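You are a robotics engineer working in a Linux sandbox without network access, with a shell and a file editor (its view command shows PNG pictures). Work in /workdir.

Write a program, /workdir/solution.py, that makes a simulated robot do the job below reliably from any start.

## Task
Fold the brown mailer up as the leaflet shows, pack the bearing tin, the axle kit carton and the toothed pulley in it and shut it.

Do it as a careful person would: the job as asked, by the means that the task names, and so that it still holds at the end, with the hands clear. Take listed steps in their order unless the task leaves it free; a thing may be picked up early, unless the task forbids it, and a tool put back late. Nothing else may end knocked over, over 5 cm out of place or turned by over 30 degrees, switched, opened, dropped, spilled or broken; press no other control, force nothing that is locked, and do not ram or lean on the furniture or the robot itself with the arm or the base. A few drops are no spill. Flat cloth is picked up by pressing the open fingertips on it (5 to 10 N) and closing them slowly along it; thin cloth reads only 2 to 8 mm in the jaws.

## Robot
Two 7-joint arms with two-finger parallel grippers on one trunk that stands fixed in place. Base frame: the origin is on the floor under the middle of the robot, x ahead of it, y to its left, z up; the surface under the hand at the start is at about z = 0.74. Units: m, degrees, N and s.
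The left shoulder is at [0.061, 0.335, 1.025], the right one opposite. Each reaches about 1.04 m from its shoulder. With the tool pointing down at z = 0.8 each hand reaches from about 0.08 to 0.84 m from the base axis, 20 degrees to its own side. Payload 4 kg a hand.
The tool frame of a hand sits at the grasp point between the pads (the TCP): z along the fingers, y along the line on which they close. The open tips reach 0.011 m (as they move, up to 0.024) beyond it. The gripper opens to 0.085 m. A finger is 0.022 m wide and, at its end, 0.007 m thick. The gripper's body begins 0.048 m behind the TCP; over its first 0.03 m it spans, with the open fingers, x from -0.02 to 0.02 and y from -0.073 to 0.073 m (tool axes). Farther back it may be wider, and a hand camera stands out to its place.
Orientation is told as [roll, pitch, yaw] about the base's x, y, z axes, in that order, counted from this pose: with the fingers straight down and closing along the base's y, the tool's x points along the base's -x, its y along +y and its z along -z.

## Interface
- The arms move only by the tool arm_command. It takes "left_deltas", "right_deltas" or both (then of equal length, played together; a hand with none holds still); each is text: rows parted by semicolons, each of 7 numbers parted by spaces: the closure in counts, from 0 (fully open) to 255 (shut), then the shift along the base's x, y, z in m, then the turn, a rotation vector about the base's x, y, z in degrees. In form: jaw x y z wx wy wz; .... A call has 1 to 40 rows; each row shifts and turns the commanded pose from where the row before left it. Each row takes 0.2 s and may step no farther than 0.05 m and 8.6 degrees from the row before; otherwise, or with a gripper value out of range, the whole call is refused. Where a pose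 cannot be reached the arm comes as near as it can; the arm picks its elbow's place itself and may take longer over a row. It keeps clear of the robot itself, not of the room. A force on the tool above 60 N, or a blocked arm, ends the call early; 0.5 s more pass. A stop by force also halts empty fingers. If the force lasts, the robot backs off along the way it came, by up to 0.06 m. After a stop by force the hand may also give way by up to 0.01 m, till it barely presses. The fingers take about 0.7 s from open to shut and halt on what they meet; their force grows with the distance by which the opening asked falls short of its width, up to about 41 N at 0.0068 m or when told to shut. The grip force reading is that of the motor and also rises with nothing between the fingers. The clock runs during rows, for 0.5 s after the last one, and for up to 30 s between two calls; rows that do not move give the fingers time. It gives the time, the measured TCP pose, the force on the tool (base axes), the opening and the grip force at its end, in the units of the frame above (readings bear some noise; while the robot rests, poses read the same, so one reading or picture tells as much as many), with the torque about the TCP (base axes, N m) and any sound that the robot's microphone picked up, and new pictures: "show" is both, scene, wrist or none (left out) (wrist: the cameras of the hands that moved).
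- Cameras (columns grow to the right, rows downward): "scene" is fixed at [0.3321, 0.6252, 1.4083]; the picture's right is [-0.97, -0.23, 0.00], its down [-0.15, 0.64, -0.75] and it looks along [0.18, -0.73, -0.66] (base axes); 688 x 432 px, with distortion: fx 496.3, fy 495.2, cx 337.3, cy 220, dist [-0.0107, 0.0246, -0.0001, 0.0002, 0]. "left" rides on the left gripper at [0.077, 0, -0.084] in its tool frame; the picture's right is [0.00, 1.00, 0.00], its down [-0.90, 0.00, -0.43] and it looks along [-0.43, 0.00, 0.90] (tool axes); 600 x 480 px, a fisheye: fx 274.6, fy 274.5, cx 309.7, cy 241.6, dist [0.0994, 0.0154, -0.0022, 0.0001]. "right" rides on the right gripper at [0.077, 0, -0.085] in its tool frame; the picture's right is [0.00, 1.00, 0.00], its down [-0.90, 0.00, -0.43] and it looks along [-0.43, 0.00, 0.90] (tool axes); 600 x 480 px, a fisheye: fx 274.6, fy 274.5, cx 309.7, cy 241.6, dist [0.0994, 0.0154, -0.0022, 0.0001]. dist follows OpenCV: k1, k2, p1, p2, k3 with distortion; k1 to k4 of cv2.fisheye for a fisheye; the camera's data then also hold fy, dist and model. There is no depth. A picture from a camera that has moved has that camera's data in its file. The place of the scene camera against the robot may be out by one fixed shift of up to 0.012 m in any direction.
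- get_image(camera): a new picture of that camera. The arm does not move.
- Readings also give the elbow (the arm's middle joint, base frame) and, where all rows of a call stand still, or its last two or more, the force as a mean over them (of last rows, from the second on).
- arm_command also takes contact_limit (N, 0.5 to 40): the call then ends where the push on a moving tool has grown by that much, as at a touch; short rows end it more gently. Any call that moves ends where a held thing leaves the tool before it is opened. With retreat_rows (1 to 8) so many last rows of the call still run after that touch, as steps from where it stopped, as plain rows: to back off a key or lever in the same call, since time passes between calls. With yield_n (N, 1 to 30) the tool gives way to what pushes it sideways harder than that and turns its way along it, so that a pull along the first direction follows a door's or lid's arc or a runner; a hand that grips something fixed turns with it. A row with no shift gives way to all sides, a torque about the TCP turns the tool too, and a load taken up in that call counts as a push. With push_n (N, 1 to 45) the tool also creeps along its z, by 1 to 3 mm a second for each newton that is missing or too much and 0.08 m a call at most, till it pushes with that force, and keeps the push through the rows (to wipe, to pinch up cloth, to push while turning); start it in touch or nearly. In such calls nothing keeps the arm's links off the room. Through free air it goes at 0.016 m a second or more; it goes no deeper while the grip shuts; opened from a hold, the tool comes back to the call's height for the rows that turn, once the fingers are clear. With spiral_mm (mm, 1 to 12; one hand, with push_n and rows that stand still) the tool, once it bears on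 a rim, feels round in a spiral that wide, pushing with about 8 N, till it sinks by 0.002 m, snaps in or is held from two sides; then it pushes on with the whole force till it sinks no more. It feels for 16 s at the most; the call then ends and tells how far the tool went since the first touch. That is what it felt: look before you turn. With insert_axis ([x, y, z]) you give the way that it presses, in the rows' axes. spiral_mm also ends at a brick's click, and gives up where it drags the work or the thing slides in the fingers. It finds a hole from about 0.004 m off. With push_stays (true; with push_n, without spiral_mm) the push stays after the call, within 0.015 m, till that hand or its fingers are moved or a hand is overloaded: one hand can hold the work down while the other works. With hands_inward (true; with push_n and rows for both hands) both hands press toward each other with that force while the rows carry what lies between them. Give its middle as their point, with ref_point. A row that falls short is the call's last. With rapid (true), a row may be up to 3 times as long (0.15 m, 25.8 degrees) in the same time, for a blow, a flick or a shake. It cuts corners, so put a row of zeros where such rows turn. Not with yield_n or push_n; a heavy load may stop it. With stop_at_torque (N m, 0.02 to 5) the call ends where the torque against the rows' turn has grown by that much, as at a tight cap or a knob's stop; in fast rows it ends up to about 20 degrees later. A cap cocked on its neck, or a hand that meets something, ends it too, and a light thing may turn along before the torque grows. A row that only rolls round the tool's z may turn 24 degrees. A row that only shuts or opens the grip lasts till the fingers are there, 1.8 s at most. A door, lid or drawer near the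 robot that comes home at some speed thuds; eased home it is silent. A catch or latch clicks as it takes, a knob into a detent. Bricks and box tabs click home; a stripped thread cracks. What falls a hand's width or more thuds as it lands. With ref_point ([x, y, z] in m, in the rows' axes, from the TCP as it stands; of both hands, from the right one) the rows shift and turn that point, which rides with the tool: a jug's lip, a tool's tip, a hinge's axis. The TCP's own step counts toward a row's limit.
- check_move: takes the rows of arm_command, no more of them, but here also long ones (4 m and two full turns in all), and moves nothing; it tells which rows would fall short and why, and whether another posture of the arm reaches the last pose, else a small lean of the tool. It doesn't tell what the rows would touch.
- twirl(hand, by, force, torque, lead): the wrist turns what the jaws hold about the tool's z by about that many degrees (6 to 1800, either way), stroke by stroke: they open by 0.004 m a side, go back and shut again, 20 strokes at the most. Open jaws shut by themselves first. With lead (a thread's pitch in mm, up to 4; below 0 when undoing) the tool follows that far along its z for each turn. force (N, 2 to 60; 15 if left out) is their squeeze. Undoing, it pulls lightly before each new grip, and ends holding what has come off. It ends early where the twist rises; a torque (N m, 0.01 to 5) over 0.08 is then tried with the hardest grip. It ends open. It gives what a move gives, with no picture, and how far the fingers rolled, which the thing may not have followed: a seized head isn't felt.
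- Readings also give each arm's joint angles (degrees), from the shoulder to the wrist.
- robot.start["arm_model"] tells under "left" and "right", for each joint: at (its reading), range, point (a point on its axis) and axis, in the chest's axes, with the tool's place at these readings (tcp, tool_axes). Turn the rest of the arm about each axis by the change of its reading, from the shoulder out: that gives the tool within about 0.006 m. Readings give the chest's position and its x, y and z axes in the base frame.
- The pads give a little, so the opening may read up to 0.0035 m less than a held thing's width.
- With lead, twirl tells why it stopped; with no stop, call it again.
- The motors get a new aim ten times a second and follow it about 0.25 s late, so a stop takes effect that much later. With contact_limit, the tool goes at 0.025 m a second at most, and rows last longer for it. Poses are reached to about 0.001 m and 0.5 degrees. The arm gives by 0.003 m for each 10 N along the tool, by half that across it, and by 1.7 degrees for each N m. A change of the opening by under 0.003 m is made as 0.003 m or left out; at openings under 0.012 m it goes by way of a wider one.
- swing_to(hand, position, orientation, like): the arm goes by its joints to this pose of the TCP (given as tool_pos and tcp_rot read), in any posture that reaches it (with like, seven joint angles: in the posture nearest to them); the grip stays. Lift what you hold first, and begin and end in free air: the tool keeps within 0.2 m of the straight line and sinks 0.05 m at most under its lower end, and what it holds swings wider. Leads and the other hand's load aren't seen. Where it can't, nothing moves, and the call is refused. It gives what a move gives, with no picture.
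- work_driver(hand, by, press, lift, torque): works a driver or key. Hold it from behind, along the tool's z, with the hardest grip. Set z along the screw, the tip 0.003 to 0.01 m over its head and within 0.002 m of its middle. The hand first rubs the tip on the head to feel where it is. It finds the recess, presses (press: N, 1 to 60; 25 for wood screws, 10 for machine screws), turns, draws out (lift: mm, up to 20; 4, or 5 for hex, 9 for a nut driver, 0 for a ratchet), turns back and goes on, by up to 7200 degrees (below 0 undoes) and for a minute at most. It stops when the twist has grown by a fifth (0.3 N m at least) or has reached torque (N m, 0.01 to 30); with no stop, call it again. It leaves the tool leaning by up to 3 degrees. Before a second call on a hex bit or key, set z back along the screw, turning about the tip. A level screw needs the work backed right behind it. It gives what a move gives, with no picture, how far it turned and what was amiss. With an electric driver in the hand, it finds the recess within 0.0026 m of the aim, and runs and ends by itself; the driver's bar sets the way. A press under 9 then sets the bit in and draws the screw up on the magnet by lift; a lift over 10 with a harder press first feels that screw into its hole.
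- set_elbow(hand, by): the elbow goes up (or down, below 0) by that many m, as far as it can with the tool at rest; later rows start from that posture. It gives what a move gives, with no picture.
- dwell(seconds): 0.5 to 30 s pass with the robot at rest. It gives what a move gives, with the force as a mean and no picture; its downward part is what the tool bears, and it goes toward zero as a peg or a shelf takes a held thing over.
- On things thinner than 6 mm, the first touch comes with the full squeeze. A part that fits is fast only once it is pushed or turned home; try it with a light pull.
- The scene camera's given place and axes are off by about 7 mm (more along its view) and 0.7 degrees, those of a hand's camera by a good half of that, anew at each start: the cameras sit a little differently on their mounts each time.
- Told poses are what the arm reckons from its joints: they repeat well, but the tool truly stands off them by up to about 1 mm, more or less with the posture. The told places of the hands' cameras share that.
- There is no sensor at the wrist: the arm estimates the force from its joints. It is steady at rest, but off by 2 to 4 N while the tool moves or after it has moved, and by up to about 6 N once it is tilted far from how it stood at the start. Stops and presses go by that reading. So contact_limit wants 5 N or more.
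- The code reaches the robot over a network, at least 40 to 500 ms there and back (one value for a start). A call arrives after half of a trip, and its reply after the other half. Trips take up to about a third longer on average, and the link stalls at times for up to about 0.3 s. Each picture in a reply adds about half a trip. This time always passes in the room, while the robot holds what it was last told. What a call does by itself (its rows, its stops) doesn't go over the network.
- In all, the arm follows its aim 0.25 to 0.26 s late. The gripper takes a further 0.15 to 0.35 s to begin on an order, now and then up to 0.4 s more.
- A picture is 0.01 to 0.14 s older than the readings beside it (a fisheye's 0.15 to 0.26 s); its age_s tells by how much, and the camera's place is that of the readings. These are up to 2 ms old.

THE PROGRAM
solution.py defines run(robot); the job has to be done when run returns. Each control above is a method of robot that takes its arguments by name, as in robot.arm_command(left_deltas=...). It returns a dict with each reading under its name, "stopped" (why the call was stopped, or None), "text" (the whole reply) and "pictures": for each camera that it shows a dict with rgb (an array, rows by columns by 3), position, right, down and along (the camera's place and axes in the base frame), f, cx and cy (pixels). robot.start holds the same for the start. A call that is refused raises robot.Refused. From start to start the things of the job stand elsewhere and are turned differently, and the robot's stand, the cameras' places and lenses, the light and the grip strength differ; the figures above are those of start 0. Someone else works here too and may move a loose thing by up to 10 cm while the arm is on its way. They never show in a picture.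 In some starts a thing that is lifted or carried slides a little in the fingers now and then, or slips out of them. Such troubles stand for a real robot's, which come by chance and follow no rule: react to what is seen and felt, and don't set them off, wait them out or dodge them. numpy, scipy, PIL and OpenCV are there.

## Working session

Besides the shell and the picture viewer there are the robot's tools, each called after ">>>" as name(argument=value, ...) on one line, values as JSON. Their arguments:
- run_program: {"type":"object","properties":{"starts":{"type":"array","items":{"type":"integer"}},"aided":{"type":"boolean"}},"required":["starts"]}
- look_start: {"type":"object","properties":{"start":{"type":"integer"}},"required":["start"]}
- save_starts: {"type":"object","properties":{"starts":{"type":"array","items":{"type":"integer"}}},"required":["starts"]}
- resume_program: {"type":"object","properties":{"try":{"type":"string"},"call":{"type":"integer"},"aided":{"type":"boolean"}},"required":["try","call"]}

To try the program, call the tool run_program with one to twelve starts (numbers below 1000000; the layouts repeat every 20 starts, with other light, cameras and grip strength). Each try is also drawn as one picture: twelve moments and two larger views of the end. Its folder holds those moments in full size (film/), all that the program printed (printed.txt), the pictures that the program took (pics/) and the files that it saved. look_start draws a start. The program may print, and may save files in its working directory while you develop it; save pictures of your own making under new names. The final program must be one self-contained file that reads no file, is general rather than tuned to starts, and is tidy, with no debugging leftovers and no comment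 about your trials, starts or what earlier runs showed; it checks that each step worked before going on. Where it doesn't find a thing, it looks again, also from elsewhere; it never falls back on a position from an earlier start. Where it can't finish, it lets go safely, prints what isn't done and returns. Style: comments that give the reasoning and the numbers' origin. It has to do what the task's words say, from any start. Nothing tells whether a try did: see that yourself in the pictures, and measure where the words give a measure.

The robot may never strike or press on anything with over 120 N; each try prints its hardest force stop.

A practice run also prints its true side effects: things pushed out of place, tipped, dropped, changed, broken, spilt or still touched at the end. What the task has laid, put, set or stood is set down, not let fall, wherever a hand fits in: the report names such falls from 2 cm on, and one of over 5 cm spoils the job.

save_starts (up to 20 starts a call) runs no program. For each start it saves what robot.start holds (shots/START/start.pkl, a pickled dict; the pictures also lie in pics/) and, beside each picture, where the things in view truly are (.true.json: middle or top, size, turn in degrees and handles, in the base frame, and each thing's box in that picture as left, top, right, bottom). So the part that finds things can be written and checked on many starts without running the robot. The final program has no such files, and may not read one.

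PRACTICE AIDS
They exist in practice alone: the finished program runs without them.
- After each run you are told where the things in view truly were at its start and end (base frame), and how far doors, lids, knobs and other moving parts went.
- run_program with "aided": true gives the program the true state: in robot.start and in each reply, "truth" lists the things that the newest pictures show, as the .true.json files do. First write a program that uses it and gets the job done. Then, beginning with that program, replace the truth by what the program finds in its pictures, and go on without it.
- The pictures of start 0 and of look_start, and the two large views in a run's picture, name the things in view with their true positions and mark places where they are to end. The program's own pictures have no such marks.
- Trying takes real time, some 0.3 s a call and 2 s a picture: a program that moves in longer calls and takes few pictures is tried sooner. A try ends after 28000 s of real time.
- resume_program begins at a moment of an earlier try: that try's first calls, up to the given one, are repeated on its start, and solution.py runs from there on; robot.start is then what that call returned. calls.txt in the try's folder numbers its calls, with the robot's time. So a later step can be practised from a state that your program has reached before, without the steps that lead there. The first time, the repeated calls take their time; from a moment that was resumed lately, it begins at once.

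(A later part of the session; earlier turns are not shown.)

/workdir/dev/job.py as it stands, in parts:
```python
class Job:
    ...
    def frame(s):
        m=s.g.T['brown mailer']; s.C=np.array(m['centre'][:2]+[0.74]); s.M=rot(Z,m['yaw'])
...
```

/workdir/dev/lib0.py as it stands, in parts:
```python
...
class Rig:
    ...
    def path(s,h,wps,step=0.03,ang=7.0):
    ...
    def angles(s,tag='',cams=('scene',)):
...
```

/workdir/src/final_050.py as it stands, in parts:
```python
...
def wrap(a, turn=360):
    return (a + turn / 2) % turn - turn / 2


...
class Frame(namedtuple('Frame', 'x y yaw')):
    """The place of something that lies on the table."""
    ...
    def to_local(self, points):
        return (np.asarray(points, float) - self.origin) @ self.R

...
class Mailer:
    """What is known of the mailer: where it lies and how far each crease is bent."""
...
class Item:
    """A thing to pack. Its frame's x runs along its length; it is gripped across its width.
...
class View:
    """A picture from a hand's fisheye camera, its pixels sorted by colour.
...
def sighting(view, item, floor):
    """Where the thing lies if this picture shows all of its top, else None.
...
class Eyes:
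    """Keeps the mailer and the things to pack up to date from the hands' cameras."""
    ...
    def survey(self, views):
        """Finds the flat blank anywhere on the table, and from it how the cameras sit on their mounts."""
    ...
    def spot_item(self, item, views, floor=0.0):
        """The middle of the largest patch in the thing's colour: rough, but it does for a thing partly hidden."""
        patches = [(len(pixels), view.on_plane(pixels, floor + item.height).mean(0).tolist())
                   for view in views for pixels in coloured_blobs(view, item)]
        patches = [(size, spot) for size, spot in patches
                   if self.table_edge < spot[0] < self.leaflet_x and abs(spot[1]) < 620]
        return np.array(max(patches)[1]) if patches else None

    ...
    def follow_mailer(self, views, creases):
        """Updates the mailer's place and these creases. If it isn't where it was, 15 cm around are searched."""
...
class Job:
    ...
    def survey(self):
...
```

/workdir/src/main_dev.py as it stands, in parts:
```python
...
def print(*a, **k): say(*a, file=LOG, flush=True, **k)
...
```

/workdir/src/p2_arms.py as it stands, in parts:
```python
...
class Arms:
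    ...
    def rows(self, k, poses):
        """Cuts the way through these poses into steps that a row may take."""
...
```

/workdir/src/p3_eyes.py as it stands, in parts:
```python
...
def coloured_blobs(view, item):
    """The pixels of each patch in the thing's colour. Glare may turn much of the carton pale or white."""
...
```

View /workdir/runs/050_start81/film.png

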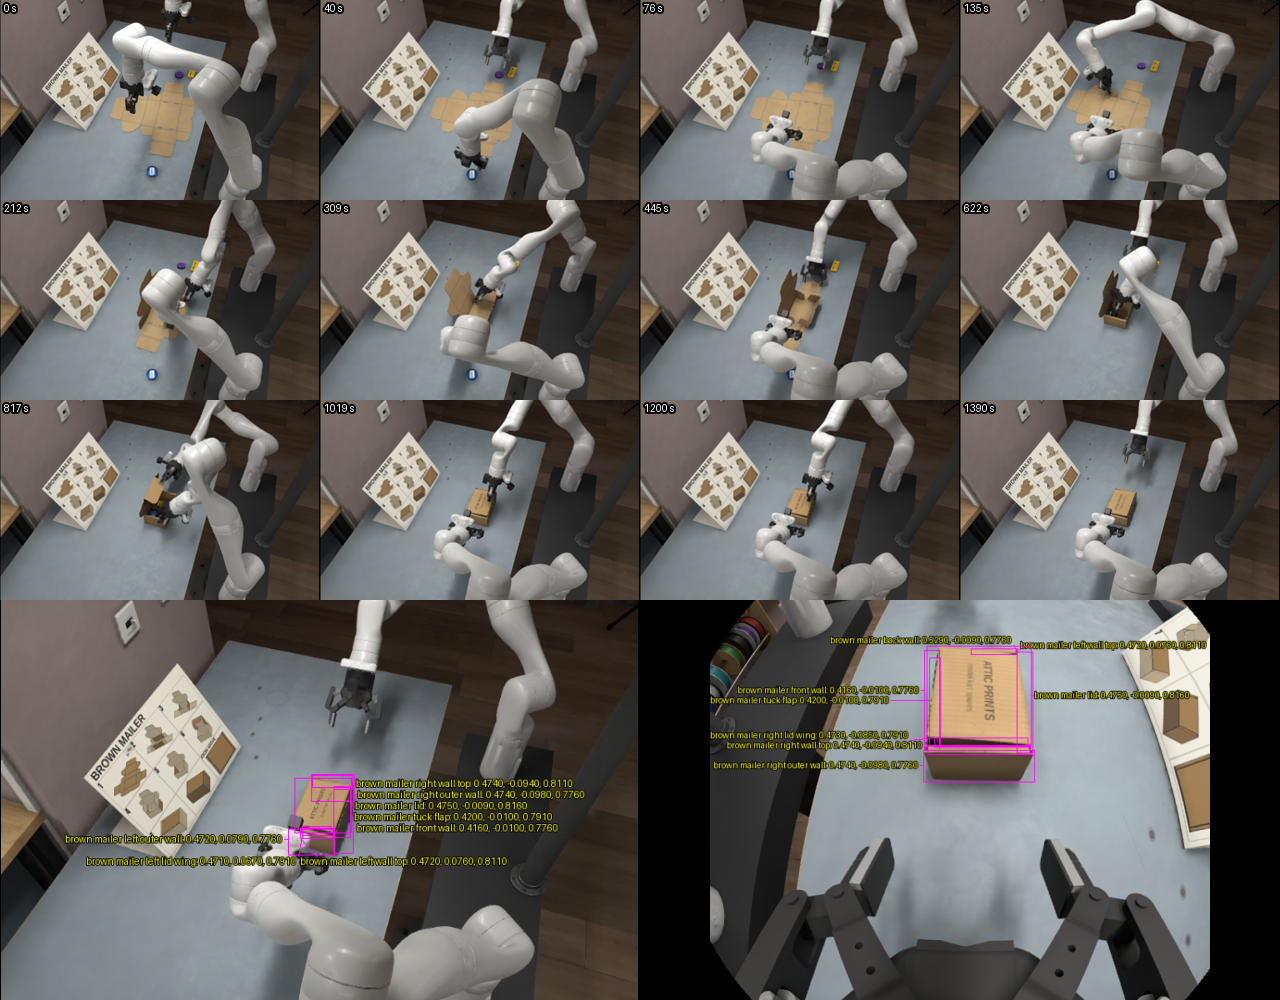

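```bash
cd /workdir; ls runs/050_start81 runs/050_start81/film; ls runs/050_start81/pics | tail -80 | tr '\n' ' '; wc -l runs/050_start81/calls.txt; sed -n 1,3p runs/050_start81/calls.txt | cut -c1-300; ls dev
```

```text
runs/050_start81:
calls.txt
film
film.png
pics
printed.txt
solution.py

runs/050_start81/film:
00_0s.png
01_40s.png
02_76s.png
03_135s.png
04_212s.png
05_309s.png
06_445s.png
07_622s.png
08_817s.png
09_1019s.png
10_1200s.png
11_1390s.png
422_left.json 422_left.png 423_right.json 423_right.png 424_left.json 424_left.png 426_right.json 426_right.png 427_left.json 427_left.png 430_right.json 430_right.png 439_right.json 439_right.png 440_left.json 440_left.png 441_right.json 441_right.png 442_left.json 442_left.png 448_right.json 448_right.png 449_left.json 449_left.png 456_right.json 456_right.png 457_left.json 457_left.png 463_right.json 463_right.png 464_left.json 464_left.png 467_right.json 467_right.png 468_left.json 468_left.png 475_right.json 475_right.png 476_left.json 476_left.png 483_right.json 483_right.png 484_left.json 484_left.png 490_right.json 490_right.png 491_left.json 491_left.png 493_right.json 493_right.png 494_left.json 494_left.png 501_right.json 501_right.png 502_left.json 502_left.png 508_right.json 508_right.png 509_left.json 509_left.png 516_right.json 516_right.png 517_left.json 517_left.png 519_right.json 519_right.png 520_left.json 520_left.png 526_right.json 526_right.png 527_left.json 527_left.png 534_right.json 534_right.png 535_left.json 535_left.png 541_right.json 541_right.png 542_left.json 542_left.png 485 runs/050_start81/calls.txt
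1 3.9 s swing_to
2 7.2 s swing_to
3 8.5 s arm_command
ba.py
brief.sh
cam.py
clear.py
e1.py
e10.py
e2.py
e3.py
e4.py
e5.py
e6.py
e7.py
e8.py
e9.py
geo.py
geom.py
grip.py
ik.py
job.py
leaf.py
lib0.py
lib1.py
looks.py
mk.sh
moves.py
outl.py
sh.py
sheet.py
t1.py
t2.py
t3.py
t4.py
t5.py
top.py
v
vis.py
```

```bash
cd /workdir; ls runs/050_start81/pics | grep png | tr '\n' ' '; echo; sed -n 195,400p runs/050_start81/calls.txt | cut -c1-60 | tr '\n' '|'; cat dev/sh.py
```

```text
000_left.png 000_right.png 000_scene.png 005_right.png 006_left.png 009_right.png 010_left.png 013_right.png 014_left.png 018_left.png 027_left.png 029_right.png 038_right.png 041_right.png 050_right.png 054_right.png 055_left.png 062_right.png 063_left.png 065_right.png 066_left.png 073_right.png 074_left.png 075_right.png 076_left.png 079_right.png 080_left.png 083_right.png 084_left.png 104_left.png 109_right.png 110_left.png 112_right.png 113_left.png 116_right.png 117_left.png 120_right.png 121_left.png 141_left.png 149_right.png 150_left.png 151_right.png 153_left.png 155_right.png 156_left.png 159_right.png 160_left.png 168_right.png 169_left.png 170_right.png 171_left.png 179_right.png 180_left.png 183_right.png 184_left.png 186_right.png 187_left.png 190_right.png 191_left.png 199_right.png 200_left.png 201_right.png 202_left.png 209_right.png 210_left.png 216_right.png 217_left.png 220_right.png 221_left.png 223_right.png 224_left.png 250_right.png 251_left.png 252_right.png 253_left.png 255_right.png 256_left.png 281_right.png 282_left.png 283_right.png 284_left.png 286_left.png 291_right.png 298_right.png 299_left.png 301_right.png 303_right.png 304_left.png 306_right.png 311_left.png 318_right.png 319_left.png 321_left.png 332_right.png 333_left.png 335_left.png 346_right.png 347_left.png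 349_left.png 351_right.png 352_left.png 354_right.png 356_right.png 358_right.png 363_left.png 370_right.png 371_left.png 373_right.png 375_right.png 376_left.png 378_right.png 380_right.png 389_right.png 390_left.png 391_right.png 392_left.png 394_right.png 396_right.png 405_right.png 406_left.png 407_right.png 408_left.png 410_left.png 412_left.png 421_right.png 422_left.png 423_right.png 424_left.png 426_right.png 427_left.png 430_right.png 439_right.png 440_left.png 441_right.png 442_left.png 448_right.png 449_left.png 456_right.png 457_left.png 463_right.png 464_left.png 467_right.png 468_left.png 475_right.png 476_left.png 483_right.png 484_left.png 490_right.png 491_left.png 493_right.png 494_left.png 501_right.png 502_left.png 508_right.png 509_left.png 516_right.png 517_left.png 519_right.png 520_left.png 526_right.png 527_left.png 534_right.png 535_left.png 541_right.png 542_left.png 
195 483.1 s arm_command|196 484.6 s arm_command|197 486.2 s arm_command|198 487.3 s dwell|199 488.4 s arm_command|200 490.7 s arm_command|201 496.5 s arm_command|202 499.2 s arm_command|203 505.0 s arm_command|204 506.0 s arm_command|205 514.7 s arm_command|206 515.7 s arm_command|207 517.3 s arm_command|208 524.6 s arm_command|209 524.7 s get_image|210 525.1 s get_image|211 527.4 s get_image|212 527.7 s get_image|213 535.8 s arm_command|214 535.9 s get_image|215 536.2 s get_image|216 538.9 s arm_command|217 540.3 s arm_command|218 544.1 s arm_command|219 546.1 s arm_command|220 547.9 s arm_command|221 553.2 s arm_command|222 555.2 s arm_command|223 556.2 s arm_command|224 557.3 s arm_command|225 558.8 s arm_command|226 560.3 s arm_command|227 561.5 s dwell|228 562.6 s arm_command|229 565.9 s arm_command|230 571.8 s arm_command|231 574.4 s arm_command|232 580.5 s arm_command|233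 581.5 s arm_command|234 590.2 s arm_command|235 591.0 s arm_command|236 592.9 s arm_command|237 600.1 s arm_command|238 600.2 s get_image|239 600.5 s get_image|240 602.7 s get_image|241 603.0 s get_image|242 607.3 s arm_command|243 607.4 s get_image|244 608.4 s arm_command|245 609.9 s arm_command|246 611.1 s arm_command|247 614.3 s arm_command|248 614.5 s get_image|249 617.8 s arm_command|250 620.2 s arm_command|251 621.6 s arm_command|252 623.3 s arm_command|253 629.3 s arm_command|254 629.4 s get_image|255 629.7 s get_image|256 632.3 s arm_command|257 632.4 s get_image|258 634.8 s arm_command|259 635.0 s get_image|260 635.3 s get_image|261 639.2 s arm_command|262 639.4 s get_image|263 640.6 s arm_command|264 642.0 s arm_command|265 643.2 s arm_command|266 646.7 s arm_command|267 646.8 s get_image|268 650.1 s arm_command|269 652.5 s arm_command|270 653.9 s arm_command|271 655.6 s arm_command|272 661.4 s arm_command|273 661.5 s get_image|274 661.8 s get_image|275 664.6 s arm_command|276 664.7 s get_image|277 667.1 s arm_command|278 671.8 s arm_command|279 677.2 s arm_command|280 680.6 s arm_command|281 682.7 s arm_command|282 684.7 s arm_command|283 690.3 s arm_command|284 699.0 s arm_command|285 702.2 s arm_command|286 702.3 s get_image|287 702.6 s get_image|288 705.2 s arm_command|289 705.4 s get_image|290 707.8 s arm_command|291 712.4 s arm_command|292 717.9 s arm_command|293 721.3 s arm_command|294 723.0 s arm_command|295 724.9 s arm_command|296 730.6 s arm_command|297 739.2 s arm_command|298 742.4 s arm_command|299 742.6 s get_image|300 742.9 s get_image|301 745.5 s arm_command|302 745.7 s get_image|303 748.1 s arm_command|304 748.2 s get_image|305 748.5 s get_image|306 752.3 s arm_command|307 752.5 s get_image|308 754.6 s arm_command|309 754.8 s get_image|310 757.0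 s arm_command|311 757.1 s get_image|312 758.1 s arm_command|313 759.6 s arm_command|314 760.8 s arm_command|315 764.0 s arm_command|316 764.2 s get_image|317 767.4 s arm_command|318 769.8 s arm_command|319 771.1 s arm_command|320 772.9 s arm_command|321 778.3 s arm_command|322 778.5 s get_image|323 778.8 s get_image|324 781.5 s arm_command|325 781.6 s get_image|326 784.0 s arm_command|327 784.2 s get_image|328 784.5 s get_image|329 790.1 s arm_command|330 790.3 s get_image|331 794.0 s arm_command|332 794.1 s get_image|333 802.2 s arm_command|334 806.2 s arm_command|335 816.8 s dwell|336 820.3 s arm_command|337 824.7 s arm_command|338 826.4 s arm_command|339 830.8 s arm_command|340 831.0 s get_image|341 831.2 s get_image|342 833.4 s get_image|343 833.7 s get_image|344 839.0 s arm_command|345 839.2 s get_image|346 843.0 s arm_command|347 843.1 s get_image|348 849.5 s arm_command|349 852.3 s arm_command|350 860.9 s dwell|351 865.5 s arm_command|352 868.7 s arm_command|353 870.3 s arm_command|354 874.8 s arm_command|355 874.9 s get_image|356 875.2 s get_image|357 877.4 s get_image|358 877.7 s get_image|359 883.2 s arm_command|360 883.3 s get_image|361 887.2 s arm_command|362 887.3 s get_image|363 893.9 s arm_command|364 897.1 s arm_command|365 905.8 s dwell|366 910.1 s arm_command|367 913.3 s arm_command|368 914.9 s arm_command|369 919.4 s arm_command|370 919.6 s get_image|371 919.9 s get_image|372 921.6 s get_image|373 921.9 s get_image|374 927.4 s arm_command|375 927.5 s get_image|376 927.8 s get_image|377 929.7 s arm_command|378 931.4 s arm_command|379 931.5 s get_image|380 939.5 s arm_command|381 945.2 s arm_command|382 947.9 s arm_command|383 949.6 s arm_command|384 951.4 s arm_command|385 954.7 s arm_command|386 958.9 s arm_command|387 959.0 s get_image|388 959.3 s get_image|389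 959.8 s get_image|390 960.1 s get_image|391 966.9 s arm_command|392 968.6 s arm_command|393 984.2 s dwell|394 988.8 s arm_command|395 994.5 s dwell|396 994.6 s get_image|397 994.9 s get_image|398 1001.6 s arm_command|399 1003.3 s arm_command|400 1018.9 s dwell|import sys,cv2,numpy as np
# sheet out.png cols scale files...
out,cols,sc=sys.argv[1],int(sys.argv[2]),float(sys.argv[3]); ims=[]
for f in sys.argv[4:]:
    crop=None
    if '@' in f: f,c=f.split('@'); crop=list(map(int,c.split(',')))
    im=cv2.imread(f)
    if crop: im=im[crop[1]:crop[3],crop[0]:crop[2]]
    W=int(600*sc);H=int(480*sc); s=min(W/im.shape[1],H/im.shape[0]); im=cv2.resize(im,None,fx=s,fy=s,interpolation=cv2.INTER_CUBIC if s>1 else cv2.INTER_AREA)
    c=np.zeros((H,W,3),np.uint8); c[:im.shape[0],:im.shape[1]]=im[:H,:W]; cv2.putText(c,f.split('/')[-1][:-4],(4,16),0,.5,(0,255,255),1); ims.append(c)
while len(ims)%cols: ims.append(np.zeros_like(ims[0]))
cv2.imwrite(out,np.vstack([np.hstack(ims[i:i+cols]) for i in range(0,len(ims),cols)]))
```

```bash
cd /workdir; P=runs/050_start81/pics; python3 dev/sh.py /tmp/a.png 3 0.8 $P/301_right.png $P/321_left.png $P/335_left.png $P/349_left.png $P/373_right.png $P/430_right.png
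```

```text
(no output)
```

View /tmp/a.png

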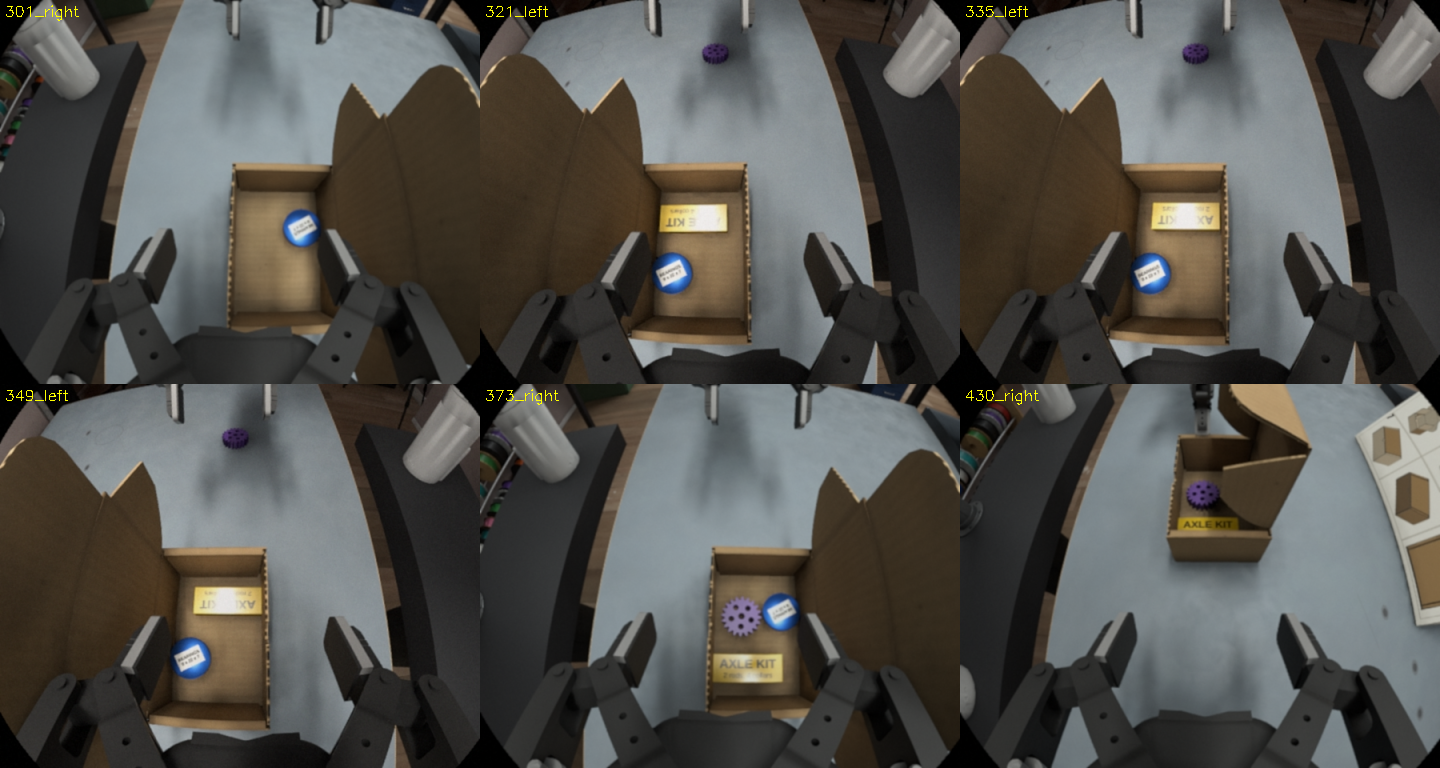

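```bash
cd /workdir; cat src/main_dev.py | head -120; cat src/build.sh; cat runs/050_start81/pics/321_left.json
```

```text
# ---------------------------------------------------------------- DEV wrapper
import pickle, sys, traceback
np.set_printoptions(precision=1, suppress=True, linewidth=200)
def short(k): return ''.join(w[0] for w in k.split()).upper() if ' ' in k else k
LOG = open('log.txt', 'w'); JOINTS = open('joints.txt', 'w'); say = print
def print(*a, **k): say(*a, file=LOG, flush=True, **k)
class Counted:
    def __init__(s, robot, n): s.r, s.n, s.start, s.Refused, s.T, s.seen = robot, n, robot.start, robot.Refused, {}, {}; s.upd(robot.start)
    def upd(s, r):
        seen = {t['name'].replace('brown mailer ', ''): t for t in r.get('truth', []) or []}; s.T.update(seen); s.seen.update(seen)
    def __getattr__(s, name):
        def call(**kw):
            r = getattr(s.r, name)(**kw); s.n += 1; s.upd(r); s.t = r.get('time_s', 0)
            if r.get('stopped') or 'out of reach' in r['text']: print('  #%d STOP %s' % (s.n, tag()), (r.get('stopped') or '')[:70] if 'left the tool' in r['text'] else r['text'][:1100].replace('\n', '; '))
            if 'left_elbow' in r: say(s.n, name, tag(), *[np.int32(np.round(np.array(r[h + x]) * f)) for h in ('left', 'right') for x, f in (('_joint angles', 1), ('_elbow', 1000), ('_wrist_force', 1))], file=JOINTS, flush=True)
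            return r
        return call
def tag():
    f = sys._getframe(2); t = []
    while f and f.f_code.co_name != 'run':
        if f.f_code.co_name not in ('look', 'follow_mailer', '<lambda>', '<genexpr>', 'move', 'go', 'go_both', 'call', 'log', 'peek', '<listcomp>', 'attempt'): t.append(f.f_code.co_name)
        f = f.f_back
    return '<'.join(t[:2])
def tf(t): return Frame(1000 * t['centre'][0], 1000 * t['centre'][1], t['yaw'])
RealEyes = Eyes
class Eyes(RealEyes):
    old = {}
    def pictures(s, hands=SIDE):
        s.robot.seen = {}; return RealEyes.pictures(s, hands)
    def log(s, what):
        S = s.robot.seen; A = s.box.angles; now = {k: (round(A[k]), round(S[k]['now']) if k in S else None) for k in A}
        ch = {k: a for k, a in now.items() if abs(a[0] - s.old.get(k, (0, 0))[0]) > 2 or a[1] is not None and abs(a[1] - (s.old.get(k, (0, 0))[1] or 0)) > 2}
        s.old = {**s.old, **ch}; m = S.get('brown mailer')
        print('#%d %s %s' % (s.robot.n, tag(), what), '(%.0f %.0f %.0f)' % s.box.frame, 'err %.1f %.1f %.1f' % tuple(np.array(s.box.frame) - tf(m)) + (' TILT%d' % m['tilt'] if m['tilt'] else '') if m else '',
              ' '.join('%s=%d' % (short(k), a) + ('' if b is None else '/%d' % b) for k, (a, b) in ch.items()))
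    def peek(s):
        if s.robot.T: s.pictures(); s.robot.get_image(camera='scene'); s.log('peek')
    def tab(s, k, what):
        s.pictures(); S = s.robot.T
        if not S: return
        o, t, i = [S[n]['now'] for n in side_panels(k)]
        print('   TAB %s %.1f %.1f %.1f u=%.2f w=%.2f' % (what, o, t, i, 88.3 + 69 * cos(o) + 6.7 * cos(o + t) + 69.3 * cos(o + t + i), 1.5 + 69 * sin(o) + 6.7 * sin(o + t) + 69.3 * sin(o + t + i)),
              [n[-9:] for n in side_panels(k) if n not in s.robot.seen], [S[n]['now'] for n in (ear(k, 1), ear(k, -1), wall(1), wall(-1))])
    def survey(s, views):
        ok = RealEyes.survey(s, views); print('survey', ok, s.table_edge, s.leaflet_x, np.array(s.fitness) * 100, *s.mounts.values())
        if ok: s.log('')
        return ok
    def follow_mailer(s, views, creases):
        b = dict(frame=tuple(s.box.frame), angles=dict(s.box.angles), creases=creases, hands=[v.hand for v in views], seen=s.robot.seen)
        ok = RealEyes.follow_mailer(s, views, creases); s.log('%s%.0f%%' % ('' if ok else 'LOST ', 100 * s.fitness)); LOOKS[s.robot.n] = b
        return ok
    def find_item(s, item, views, floor=0.0):
        before = item.frame; ok = RealEyes.find_item(s, item, views, floor); t = s.robot.seen.get(item.name)
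        if sys._getframe(1).f_code.co_name not in ('look', 'get_ready') or ok and norm(before.origin - item.frame.origin) > 12:
            print('#%d %s' % (s.robot.n, tag()), item.name[:4], '(%.0f %.0f %.0f)' % item.frame if ok else 'NOT FOUND', '' if not t else 'true (%.0f %.0f %.0f)' % tf(t) + (' z%.0f tilt%d' % (1000 * t['centre'][2], t['tilt'])) * bool(t['tilt'] or t['centre'][2] > .753))
        return ok
LOOKS = {}
def state(job):
    return dict(frame=job.box.frame and tuple(map(float, job.box.frame)), angles={k: float(a) for k, a in job.box.angles.items()}, mounts={k: m.tolist() for k, m in job.eyes.mounts.items()},
                bounds=[x and float(x) for x in (job.eyes.table_edge, job.eyes.leaflet_x)], items=[(i.frame and tuple(map(float, i.frame)), i.packed) for i in job.items],
                workplace=job.workplace and tuple(map(float, job.workplace)), call=job.eyes.robot.n, t=job.arms.reading['time_s'])
def run(robot):
    if 'left_tool_pos' not in robot.start: robot.start.update(robot.dwell(seconds=0.5))
    FIRST, LAST, STATE = min(PLANS, key=lambda p: abs(p[2]['t'] - robot.start['time_s']) if p[2] else 0)
    job = Job(Counted(robot, STATE['call'] if STATE else 0)); states = {}
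    if STATE:
        job.box.frame, job.workplace = Frame(*STATE['frame']), Frame(*STATE['workplace']); job.box.angles.update(STATE['angles'])
        job.eyes.mounts = {k: np.array(m) for k, m in STATE['mounts'].items()}; job.eyes.table_edge, job.eyes.leaflet_x = STATE['bounds']
        for i, (f, p) in zip(job.items, STATE['items']): i.frame, i.packed = Frame(*f), p
    try:
        for i, (name, step) in enumerate(job.steps()):
            if FIRST <= i <= LAST:
                states[i] = state(job); print('==', i, name, 't=%.0f call=%d' % (job.arms.reading['time_s'], job.eyes.robot.n))
                job.attempt(step) if hasattr(job, 'attempt') else step()
        states[LAST + 1] = state(job); print('DONE t=%.0f' % job.arms.reading['time_s']); say('DONE')
    except Exception as t:
        print('TROUBLE', t, [job.arms.reading[h + '_joint angles'] for h in ('left', 'right')], traceback.format_exc()[-900:] if not isinstance(t, Trouble) else '')
        say('TROUBLE in', name, str(t)[:100]); job.eyes.pictures(); robot.get_image(camera='scene')
    pickle.dump(dict(states=states, looks=LOOKS, last=state(job)), open('log.pkl', 'wb'))
#!/bin/bash
# build.sh [first:last[:RUNDIR] ...] : dev build (real eyes + logging to log.txt); RUNDIR gives the state to resume from
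cd /workdir/src; (cat p1_shape.py p2_arms.py p3_eyes.py p4_moves.py p5_job.py; python3 - "$@" <<'P'
import pickle,sys
P=[]
for a in sys.argv[1:] or ['0:99']:
    f,l,*r=a.split(':'); s=None
    if r:
        s=pickle.load(open('/workdir/runs/%s/log.pkl'%r[0],'rb'))['states'][int(f)]
        s['t']=float(open('/workdir/runs/%s/calls.txt'%r[0]).read().split('\n%d '%s['call'])[1].split()[0]); print(r[0],'resume at call',s['call'],s['t'],file=sys.stderr)
    P.append((int(f),int(l),s))
print('PLANS=',P)
P
cat main_dev.py) > ../solution.py; python3 -m py_compile ../solution.py
{"position": [0.4358, 0.0243, 1.0279], "right": [-1.0, 0.0033, -0.0019], "down": [0.0037, 0.9428, -0.3335], "along": [0.0008, -0.3335, -0.9428], "f": 274.6, "cx": 309.7, "cy": 241.6, "fy": 274.5, "dist": [0.0994, 0.0154, -0.0022, 0.0001], "model": "fisheye", "age_s": 0.188}
```

```bash
cd /workdir; cat > dev/rp.py <<'P'
"""offline replay of the inside-looks of a run: rp.py RUNDIR"""
import sys, json, glob, os, importlib.util, numpy as np, cv2
spec=importlib.util.spec_from_file_location('s', os.environ.get('SOL','/workdir/src/final_050.py')); S=importlib.util.module_from_spec(spec); spec.loader.exec_module(S)
np.set_printoptions(precision=1, suppress=True, linewidth=200)
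def load(f, mounts):
    p=json.load(open(f[:-4]+'.json')); p['rgb']=cv2.imread(f)[...,::-1]; k=S.RIGHT if 'right' in os.path.basename(f) else S.LEFT
    return S.View(k,p,mounts[k])
def setup(run):
    fs=[f for f in sorted(glob.glob(run+'/pics/*.png')) if not os.path.basename(f).startswith('000') and 'scene' not in f]
    box=S.Mailer(); eyes=S.Eyes(None,box)
    for i in range(0,8,2):
        if eyes.survey([load(f,{1:np.zeros(6),-1:np.zeros(6)}) for f in fs[i:i+6]]): break
    else: print('no survey')
    return fs,box,eyes
def items(): return [S.Item('bearing tin', 49, 49, 132), S.Item('axle kit carton', 84, 34, -84), S.Item('toothed pulley', 51, 51, 56)]
if __name__=='__main__':
  for run in sys.argv[1:]:
    fs,box,eyes=setup(run); print(run)
    box.angles.update({n:90 for n in S.PANELS if 'lid' not in n and 'tuck' not in n and n!='base'})
    box.frame=S.Frame(465,-5,-90)
    for i,f in enumerate(fs):
        p=json.load(open(f[:-4]+'.json'))
        if abs(p['position'][1])<0.06 and p['along'][2]<-0.9 and i>30:
            ok=eyes.follow_mailer([load(g,eyes.mounts) for g in fs[i-2:i]],[])
            v=load(f,eyes.mounts); out=[]
            for it in items():
                s=S.sighting(v,it,3); sp=eyes.spot_item(it,[v],3)
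                l=s and box.frame.to_local(s.origin)[:2]
                if sp is not None and abs(box.frame.to_local(sp)[0])<90: out.append('%s %s%s'%(it.name[:3], 'spot%s'%box.frame.to_local(sp)[:2] if s is None else l, '' if s is None or it.is_round else ' %.0f'%S.wrap(s.yaw-box.frame.yaw-90,180)))
            print('  ',os.path.basename(f)[:-4], '' if ok else 'LOST', *out)
P
python3 dev/rp.py runs/050_start81 runs/050_start7[2-9] runs/050_start8[023]
```

```text
runs/050_start81
   117_left LOST
   121_left LOST
   301_right  bea [-23.9  32.8]
   321_left  bea [-28.  28.] axl spot[38.3 26.4]
   335_left  bea [-28.1  28.3] axl spot[42.5 16.9]
   349_left  bea [-28.3  28.3] axl spot[ 41.9 -42. ]
   373_right  bea [-24.2  32.5] axl spot[43.6 12.9] too spot[-17.7 -19. ]
runs/050_start72
   282_right  bea [-26.2  30.3]
   302_left  bea [-29.4  28.9] axl [38.2  5.5] 0
   322_right  bea [-26.1  30. ] axl [42.9  5.6] 1 too [-18.4 -20. ]
runs/050_start73
   271_right  bea [-23.8  30. ]
   291_left  bea spot[-27.8  23.9] axl spot[37.3  0.1]
   311_right  bea [-24.8  29.8] axl [42.9  6. ] 1 too [-17.9 -19.4]
runs/050_start74
   278_right  bea [-25.6  31.5]
   298_left  bea [-28.5  28.2] axl spot[36.5  3. ]
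   318_right  bea [-25.1  31.2] axl [42.1  6.9] 0 too [-19.  -19.9]
runs/050_start75
   286_right  bea [-24.5  31.5]
   306_left  bea [-28.   29.3] axl [39.6  6. ] 1
   326_right  bea [-23.9  31.9] axl [42.6  7.8] 1 too [-18.6 -17.6]
runs/050_start76
   281_right  bea [-23.6  31. ]
   301_left  bea spot[-27.2  23.2] axl [40.2  3.3] 1
   321_right  bea [-23.7  30.7] axl [42.1  5.9] -1 too [-18.3 -17.8]
runs/050_start77
   291_right  bea [-22.7  30.3]
   311_left  bea [-27.   28.8] axl [38.7  3.5] 0
   330_right  bea [-22.5  30.7] axl [43.1  5. ] 1 too [-17.9 -17.6]
runs/050_start78
   289_right 
   309_right  bea [-27.2  31.7]
   329_left  bea spot[-30.3  25.9] axl [39.8  8.8] -0
   349_right  bea [-26.8  32.2] axl [43.   8.5] 0 too [-17.9 -16.2]
runs/050_start79
   109_left LOST
   113_left LOST
   292_right  bea [-21.7  30.9]
   312_left  bea spot[-25.3  23.8] axl [39.8  4.3] -0
   332_right  bea [-21.8  31. ] axl [42.9  6.9] 1 too [-18.6 -19.3]
runs/050_start80
   282_right  bea [-26.4  31.7]
   310_left  bea spot[-28.9  24.4] axl [41.2  6.4] -0
   330_right  bea [-25.7  32.1] axl [42.7  8.6] -0 too [-18.2 -17.1]
runs/050_start82
   282_right  bea [-22.3  30.2]
   302_left  bea [-27.4  27.4] axl [38.1  3.9] -2
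   322_right  bea [-22.7  30.4] axl [44.6  6.2] -0 too spot[-16.2 -19.5]
runs/050_start83
   120_left LOST
   124_left LOST
   305_right  bea [-25.   29.8]
   325_left  bea spot[-29.9  23. ] axl [38.4  4.2] -0
   345_right  bea [-25.   29.4] axl [42.3  4.8] 2 too [-18.3 -19.2]
```

```bash
cd /workdir; cat > /tmp/m.py <<'P'
import sys; sys.path.insert(0,'/workdir/dev')
from rp import *
fs=sys.argv[1:]; rows=[]
for f in fs:
    v=load(f,{1:np.zeros(6),-1:np.zeros(6)}); it=items()[1]; im=cv2.imread(f); m=np.zeros_like(im)
    bl=S.coloured_blobs(v,it)
    for j,px in enumerate(bl): m[px[:,1],px[:,0]]=[(0,255,255),(0,0,255),(0,255,0),(255,0,0)][j%4]
    m[v.glare,0]=255
    c=np.vstack(bl).mean(0).astype(int); sl=np.s_[max(0,c[1]-40):c[1]+40,c[0]-70:c[0]+70]
    rows.append(np.vstack([cv2.resize(x[sl],(420,240),interpolation=0) for x in (im,m)]))
    r=c[1]-12; print(f[-22:]); print(im[r,c[0]-50:c[0]+50:6,::-1].T); print(v.hue[r,c[0]-50:c[0]+50:6].round()); print((100*v.chroma[r,c[0]-50:c[0]+50:6]).round()); print(v.light[r,c[0]-50:c[0]+50:6])
cv2.imwrite('/tmp/a.png',np.hstack(rows))
P
P=runs/050_start81/pics; python3 /tmp/m.py $P/321_left.png $P/335_left.png $P/373_right.png runs/050_start73/pics/291_left.png
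```

```text
rt81/pics/321_left.png
[[ 76  68  48  88 187 213 218 229 220 239 235 240 237 239 239 239 235]
 [ 54  48  33  69 153 179 187 200 199 224 228 233 234 236 235 232 218]
 [ 30  25  17  22  65  83 101 122 130 159 184 218 232 236 230 192 158]]
[-56. -57. -57. -75. -74. -74. -72. -70. -72. -73. -72. -51. -26. -20. -35. -69. -69.]
[ 67.  69.  73. 105.  89.  80.  65.  54.  46.  37.  25.  11.   6.   7.   8.  22.  36.]
[0.4 0.4 0.3 0.5 1.  1.1 1.2 1.3 1.4 1.5 1.6 1.7 1.7 1.7 1.7 1.6 1.5]
rt81/pics/335_left.png
[[ 94 108 231 234 218 215 233 237 240 237 239 227 220 194 211 191  95]
 [ 77  87 201 211 200 203 224 233 238 235 235 212 198 172 180 162  73]
 [ 56  60 102 122 134 149 180 223 236 233 219 168 142 116 105  90  45]]
[-53. -57. -75. -74. -72. -72. -70. -46. -25. -27. -54. -65. -67. -68. -70. -70. -56.]
[40. 47. 71. 58. 43. 34. 25.  9.  6.  6. 11. 27. 38. 44. 58. 61. 55.]
[0.6 0.6 1.3 1.4 1.4 1.4 1.5 1.7 1.7 1.7 1.7 1.5 1.4 1.2 1.2 1.1 0.5]
t81/pics/373_right.png
[[117 114 110 109 108  93 121  79  98  97  94  92  67  66 104  93 107]
 [125 121 118 117 116  99 108  64  83  82  79  80  57  56  92  78  90]
 [127 124 120 119 118 102  86  44  62  62  60  83  62  63  99  63  65]]
[-50. -25. -41. -42. -35. -17. -52. -52. -52. -52. -50.  -3.  14.  21.  11. -43. -54.]
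[ 2.  2.  2.  1.  1.  1. 31. 46. 38. 38. 37. 21. 23. 23. 20. 33. 42.]
[0.9 0.9 0.8 0.8 0.8 0.7 0.7 0.5 0.6 0.6 0.6 0.6 0.5 0.5 0.7 0.6 0.6]
rt73/pics/291_left.png
[[ 36  21  86  99 194 242 250 254 251 254 246 216 165 150 201  91 103]
 [ 28  13  66  86 170 224 249 255 252 252 228 192 141 125 170  71  85]
 [ 16   0  19  64 124 187 234 253 247 203 171 134  98  73  83  50  63]]
[-59. -75. -76. -59. -62. -60. -59. -24. -41. -77. -70. -67. -64. -68. -73. -53. -53.]
[ 58. 143. 127.  35.  35.  22.   8.   4.   5.  22.  31.  39.  41.  55.  73.  43.  38.]
[0.2 0.1 0.4 0.7 1.3 1.6 1.9 1.9 1.9 1.8 1.6 1.4 1.1 1.  1.2 0.6 0.7]
```

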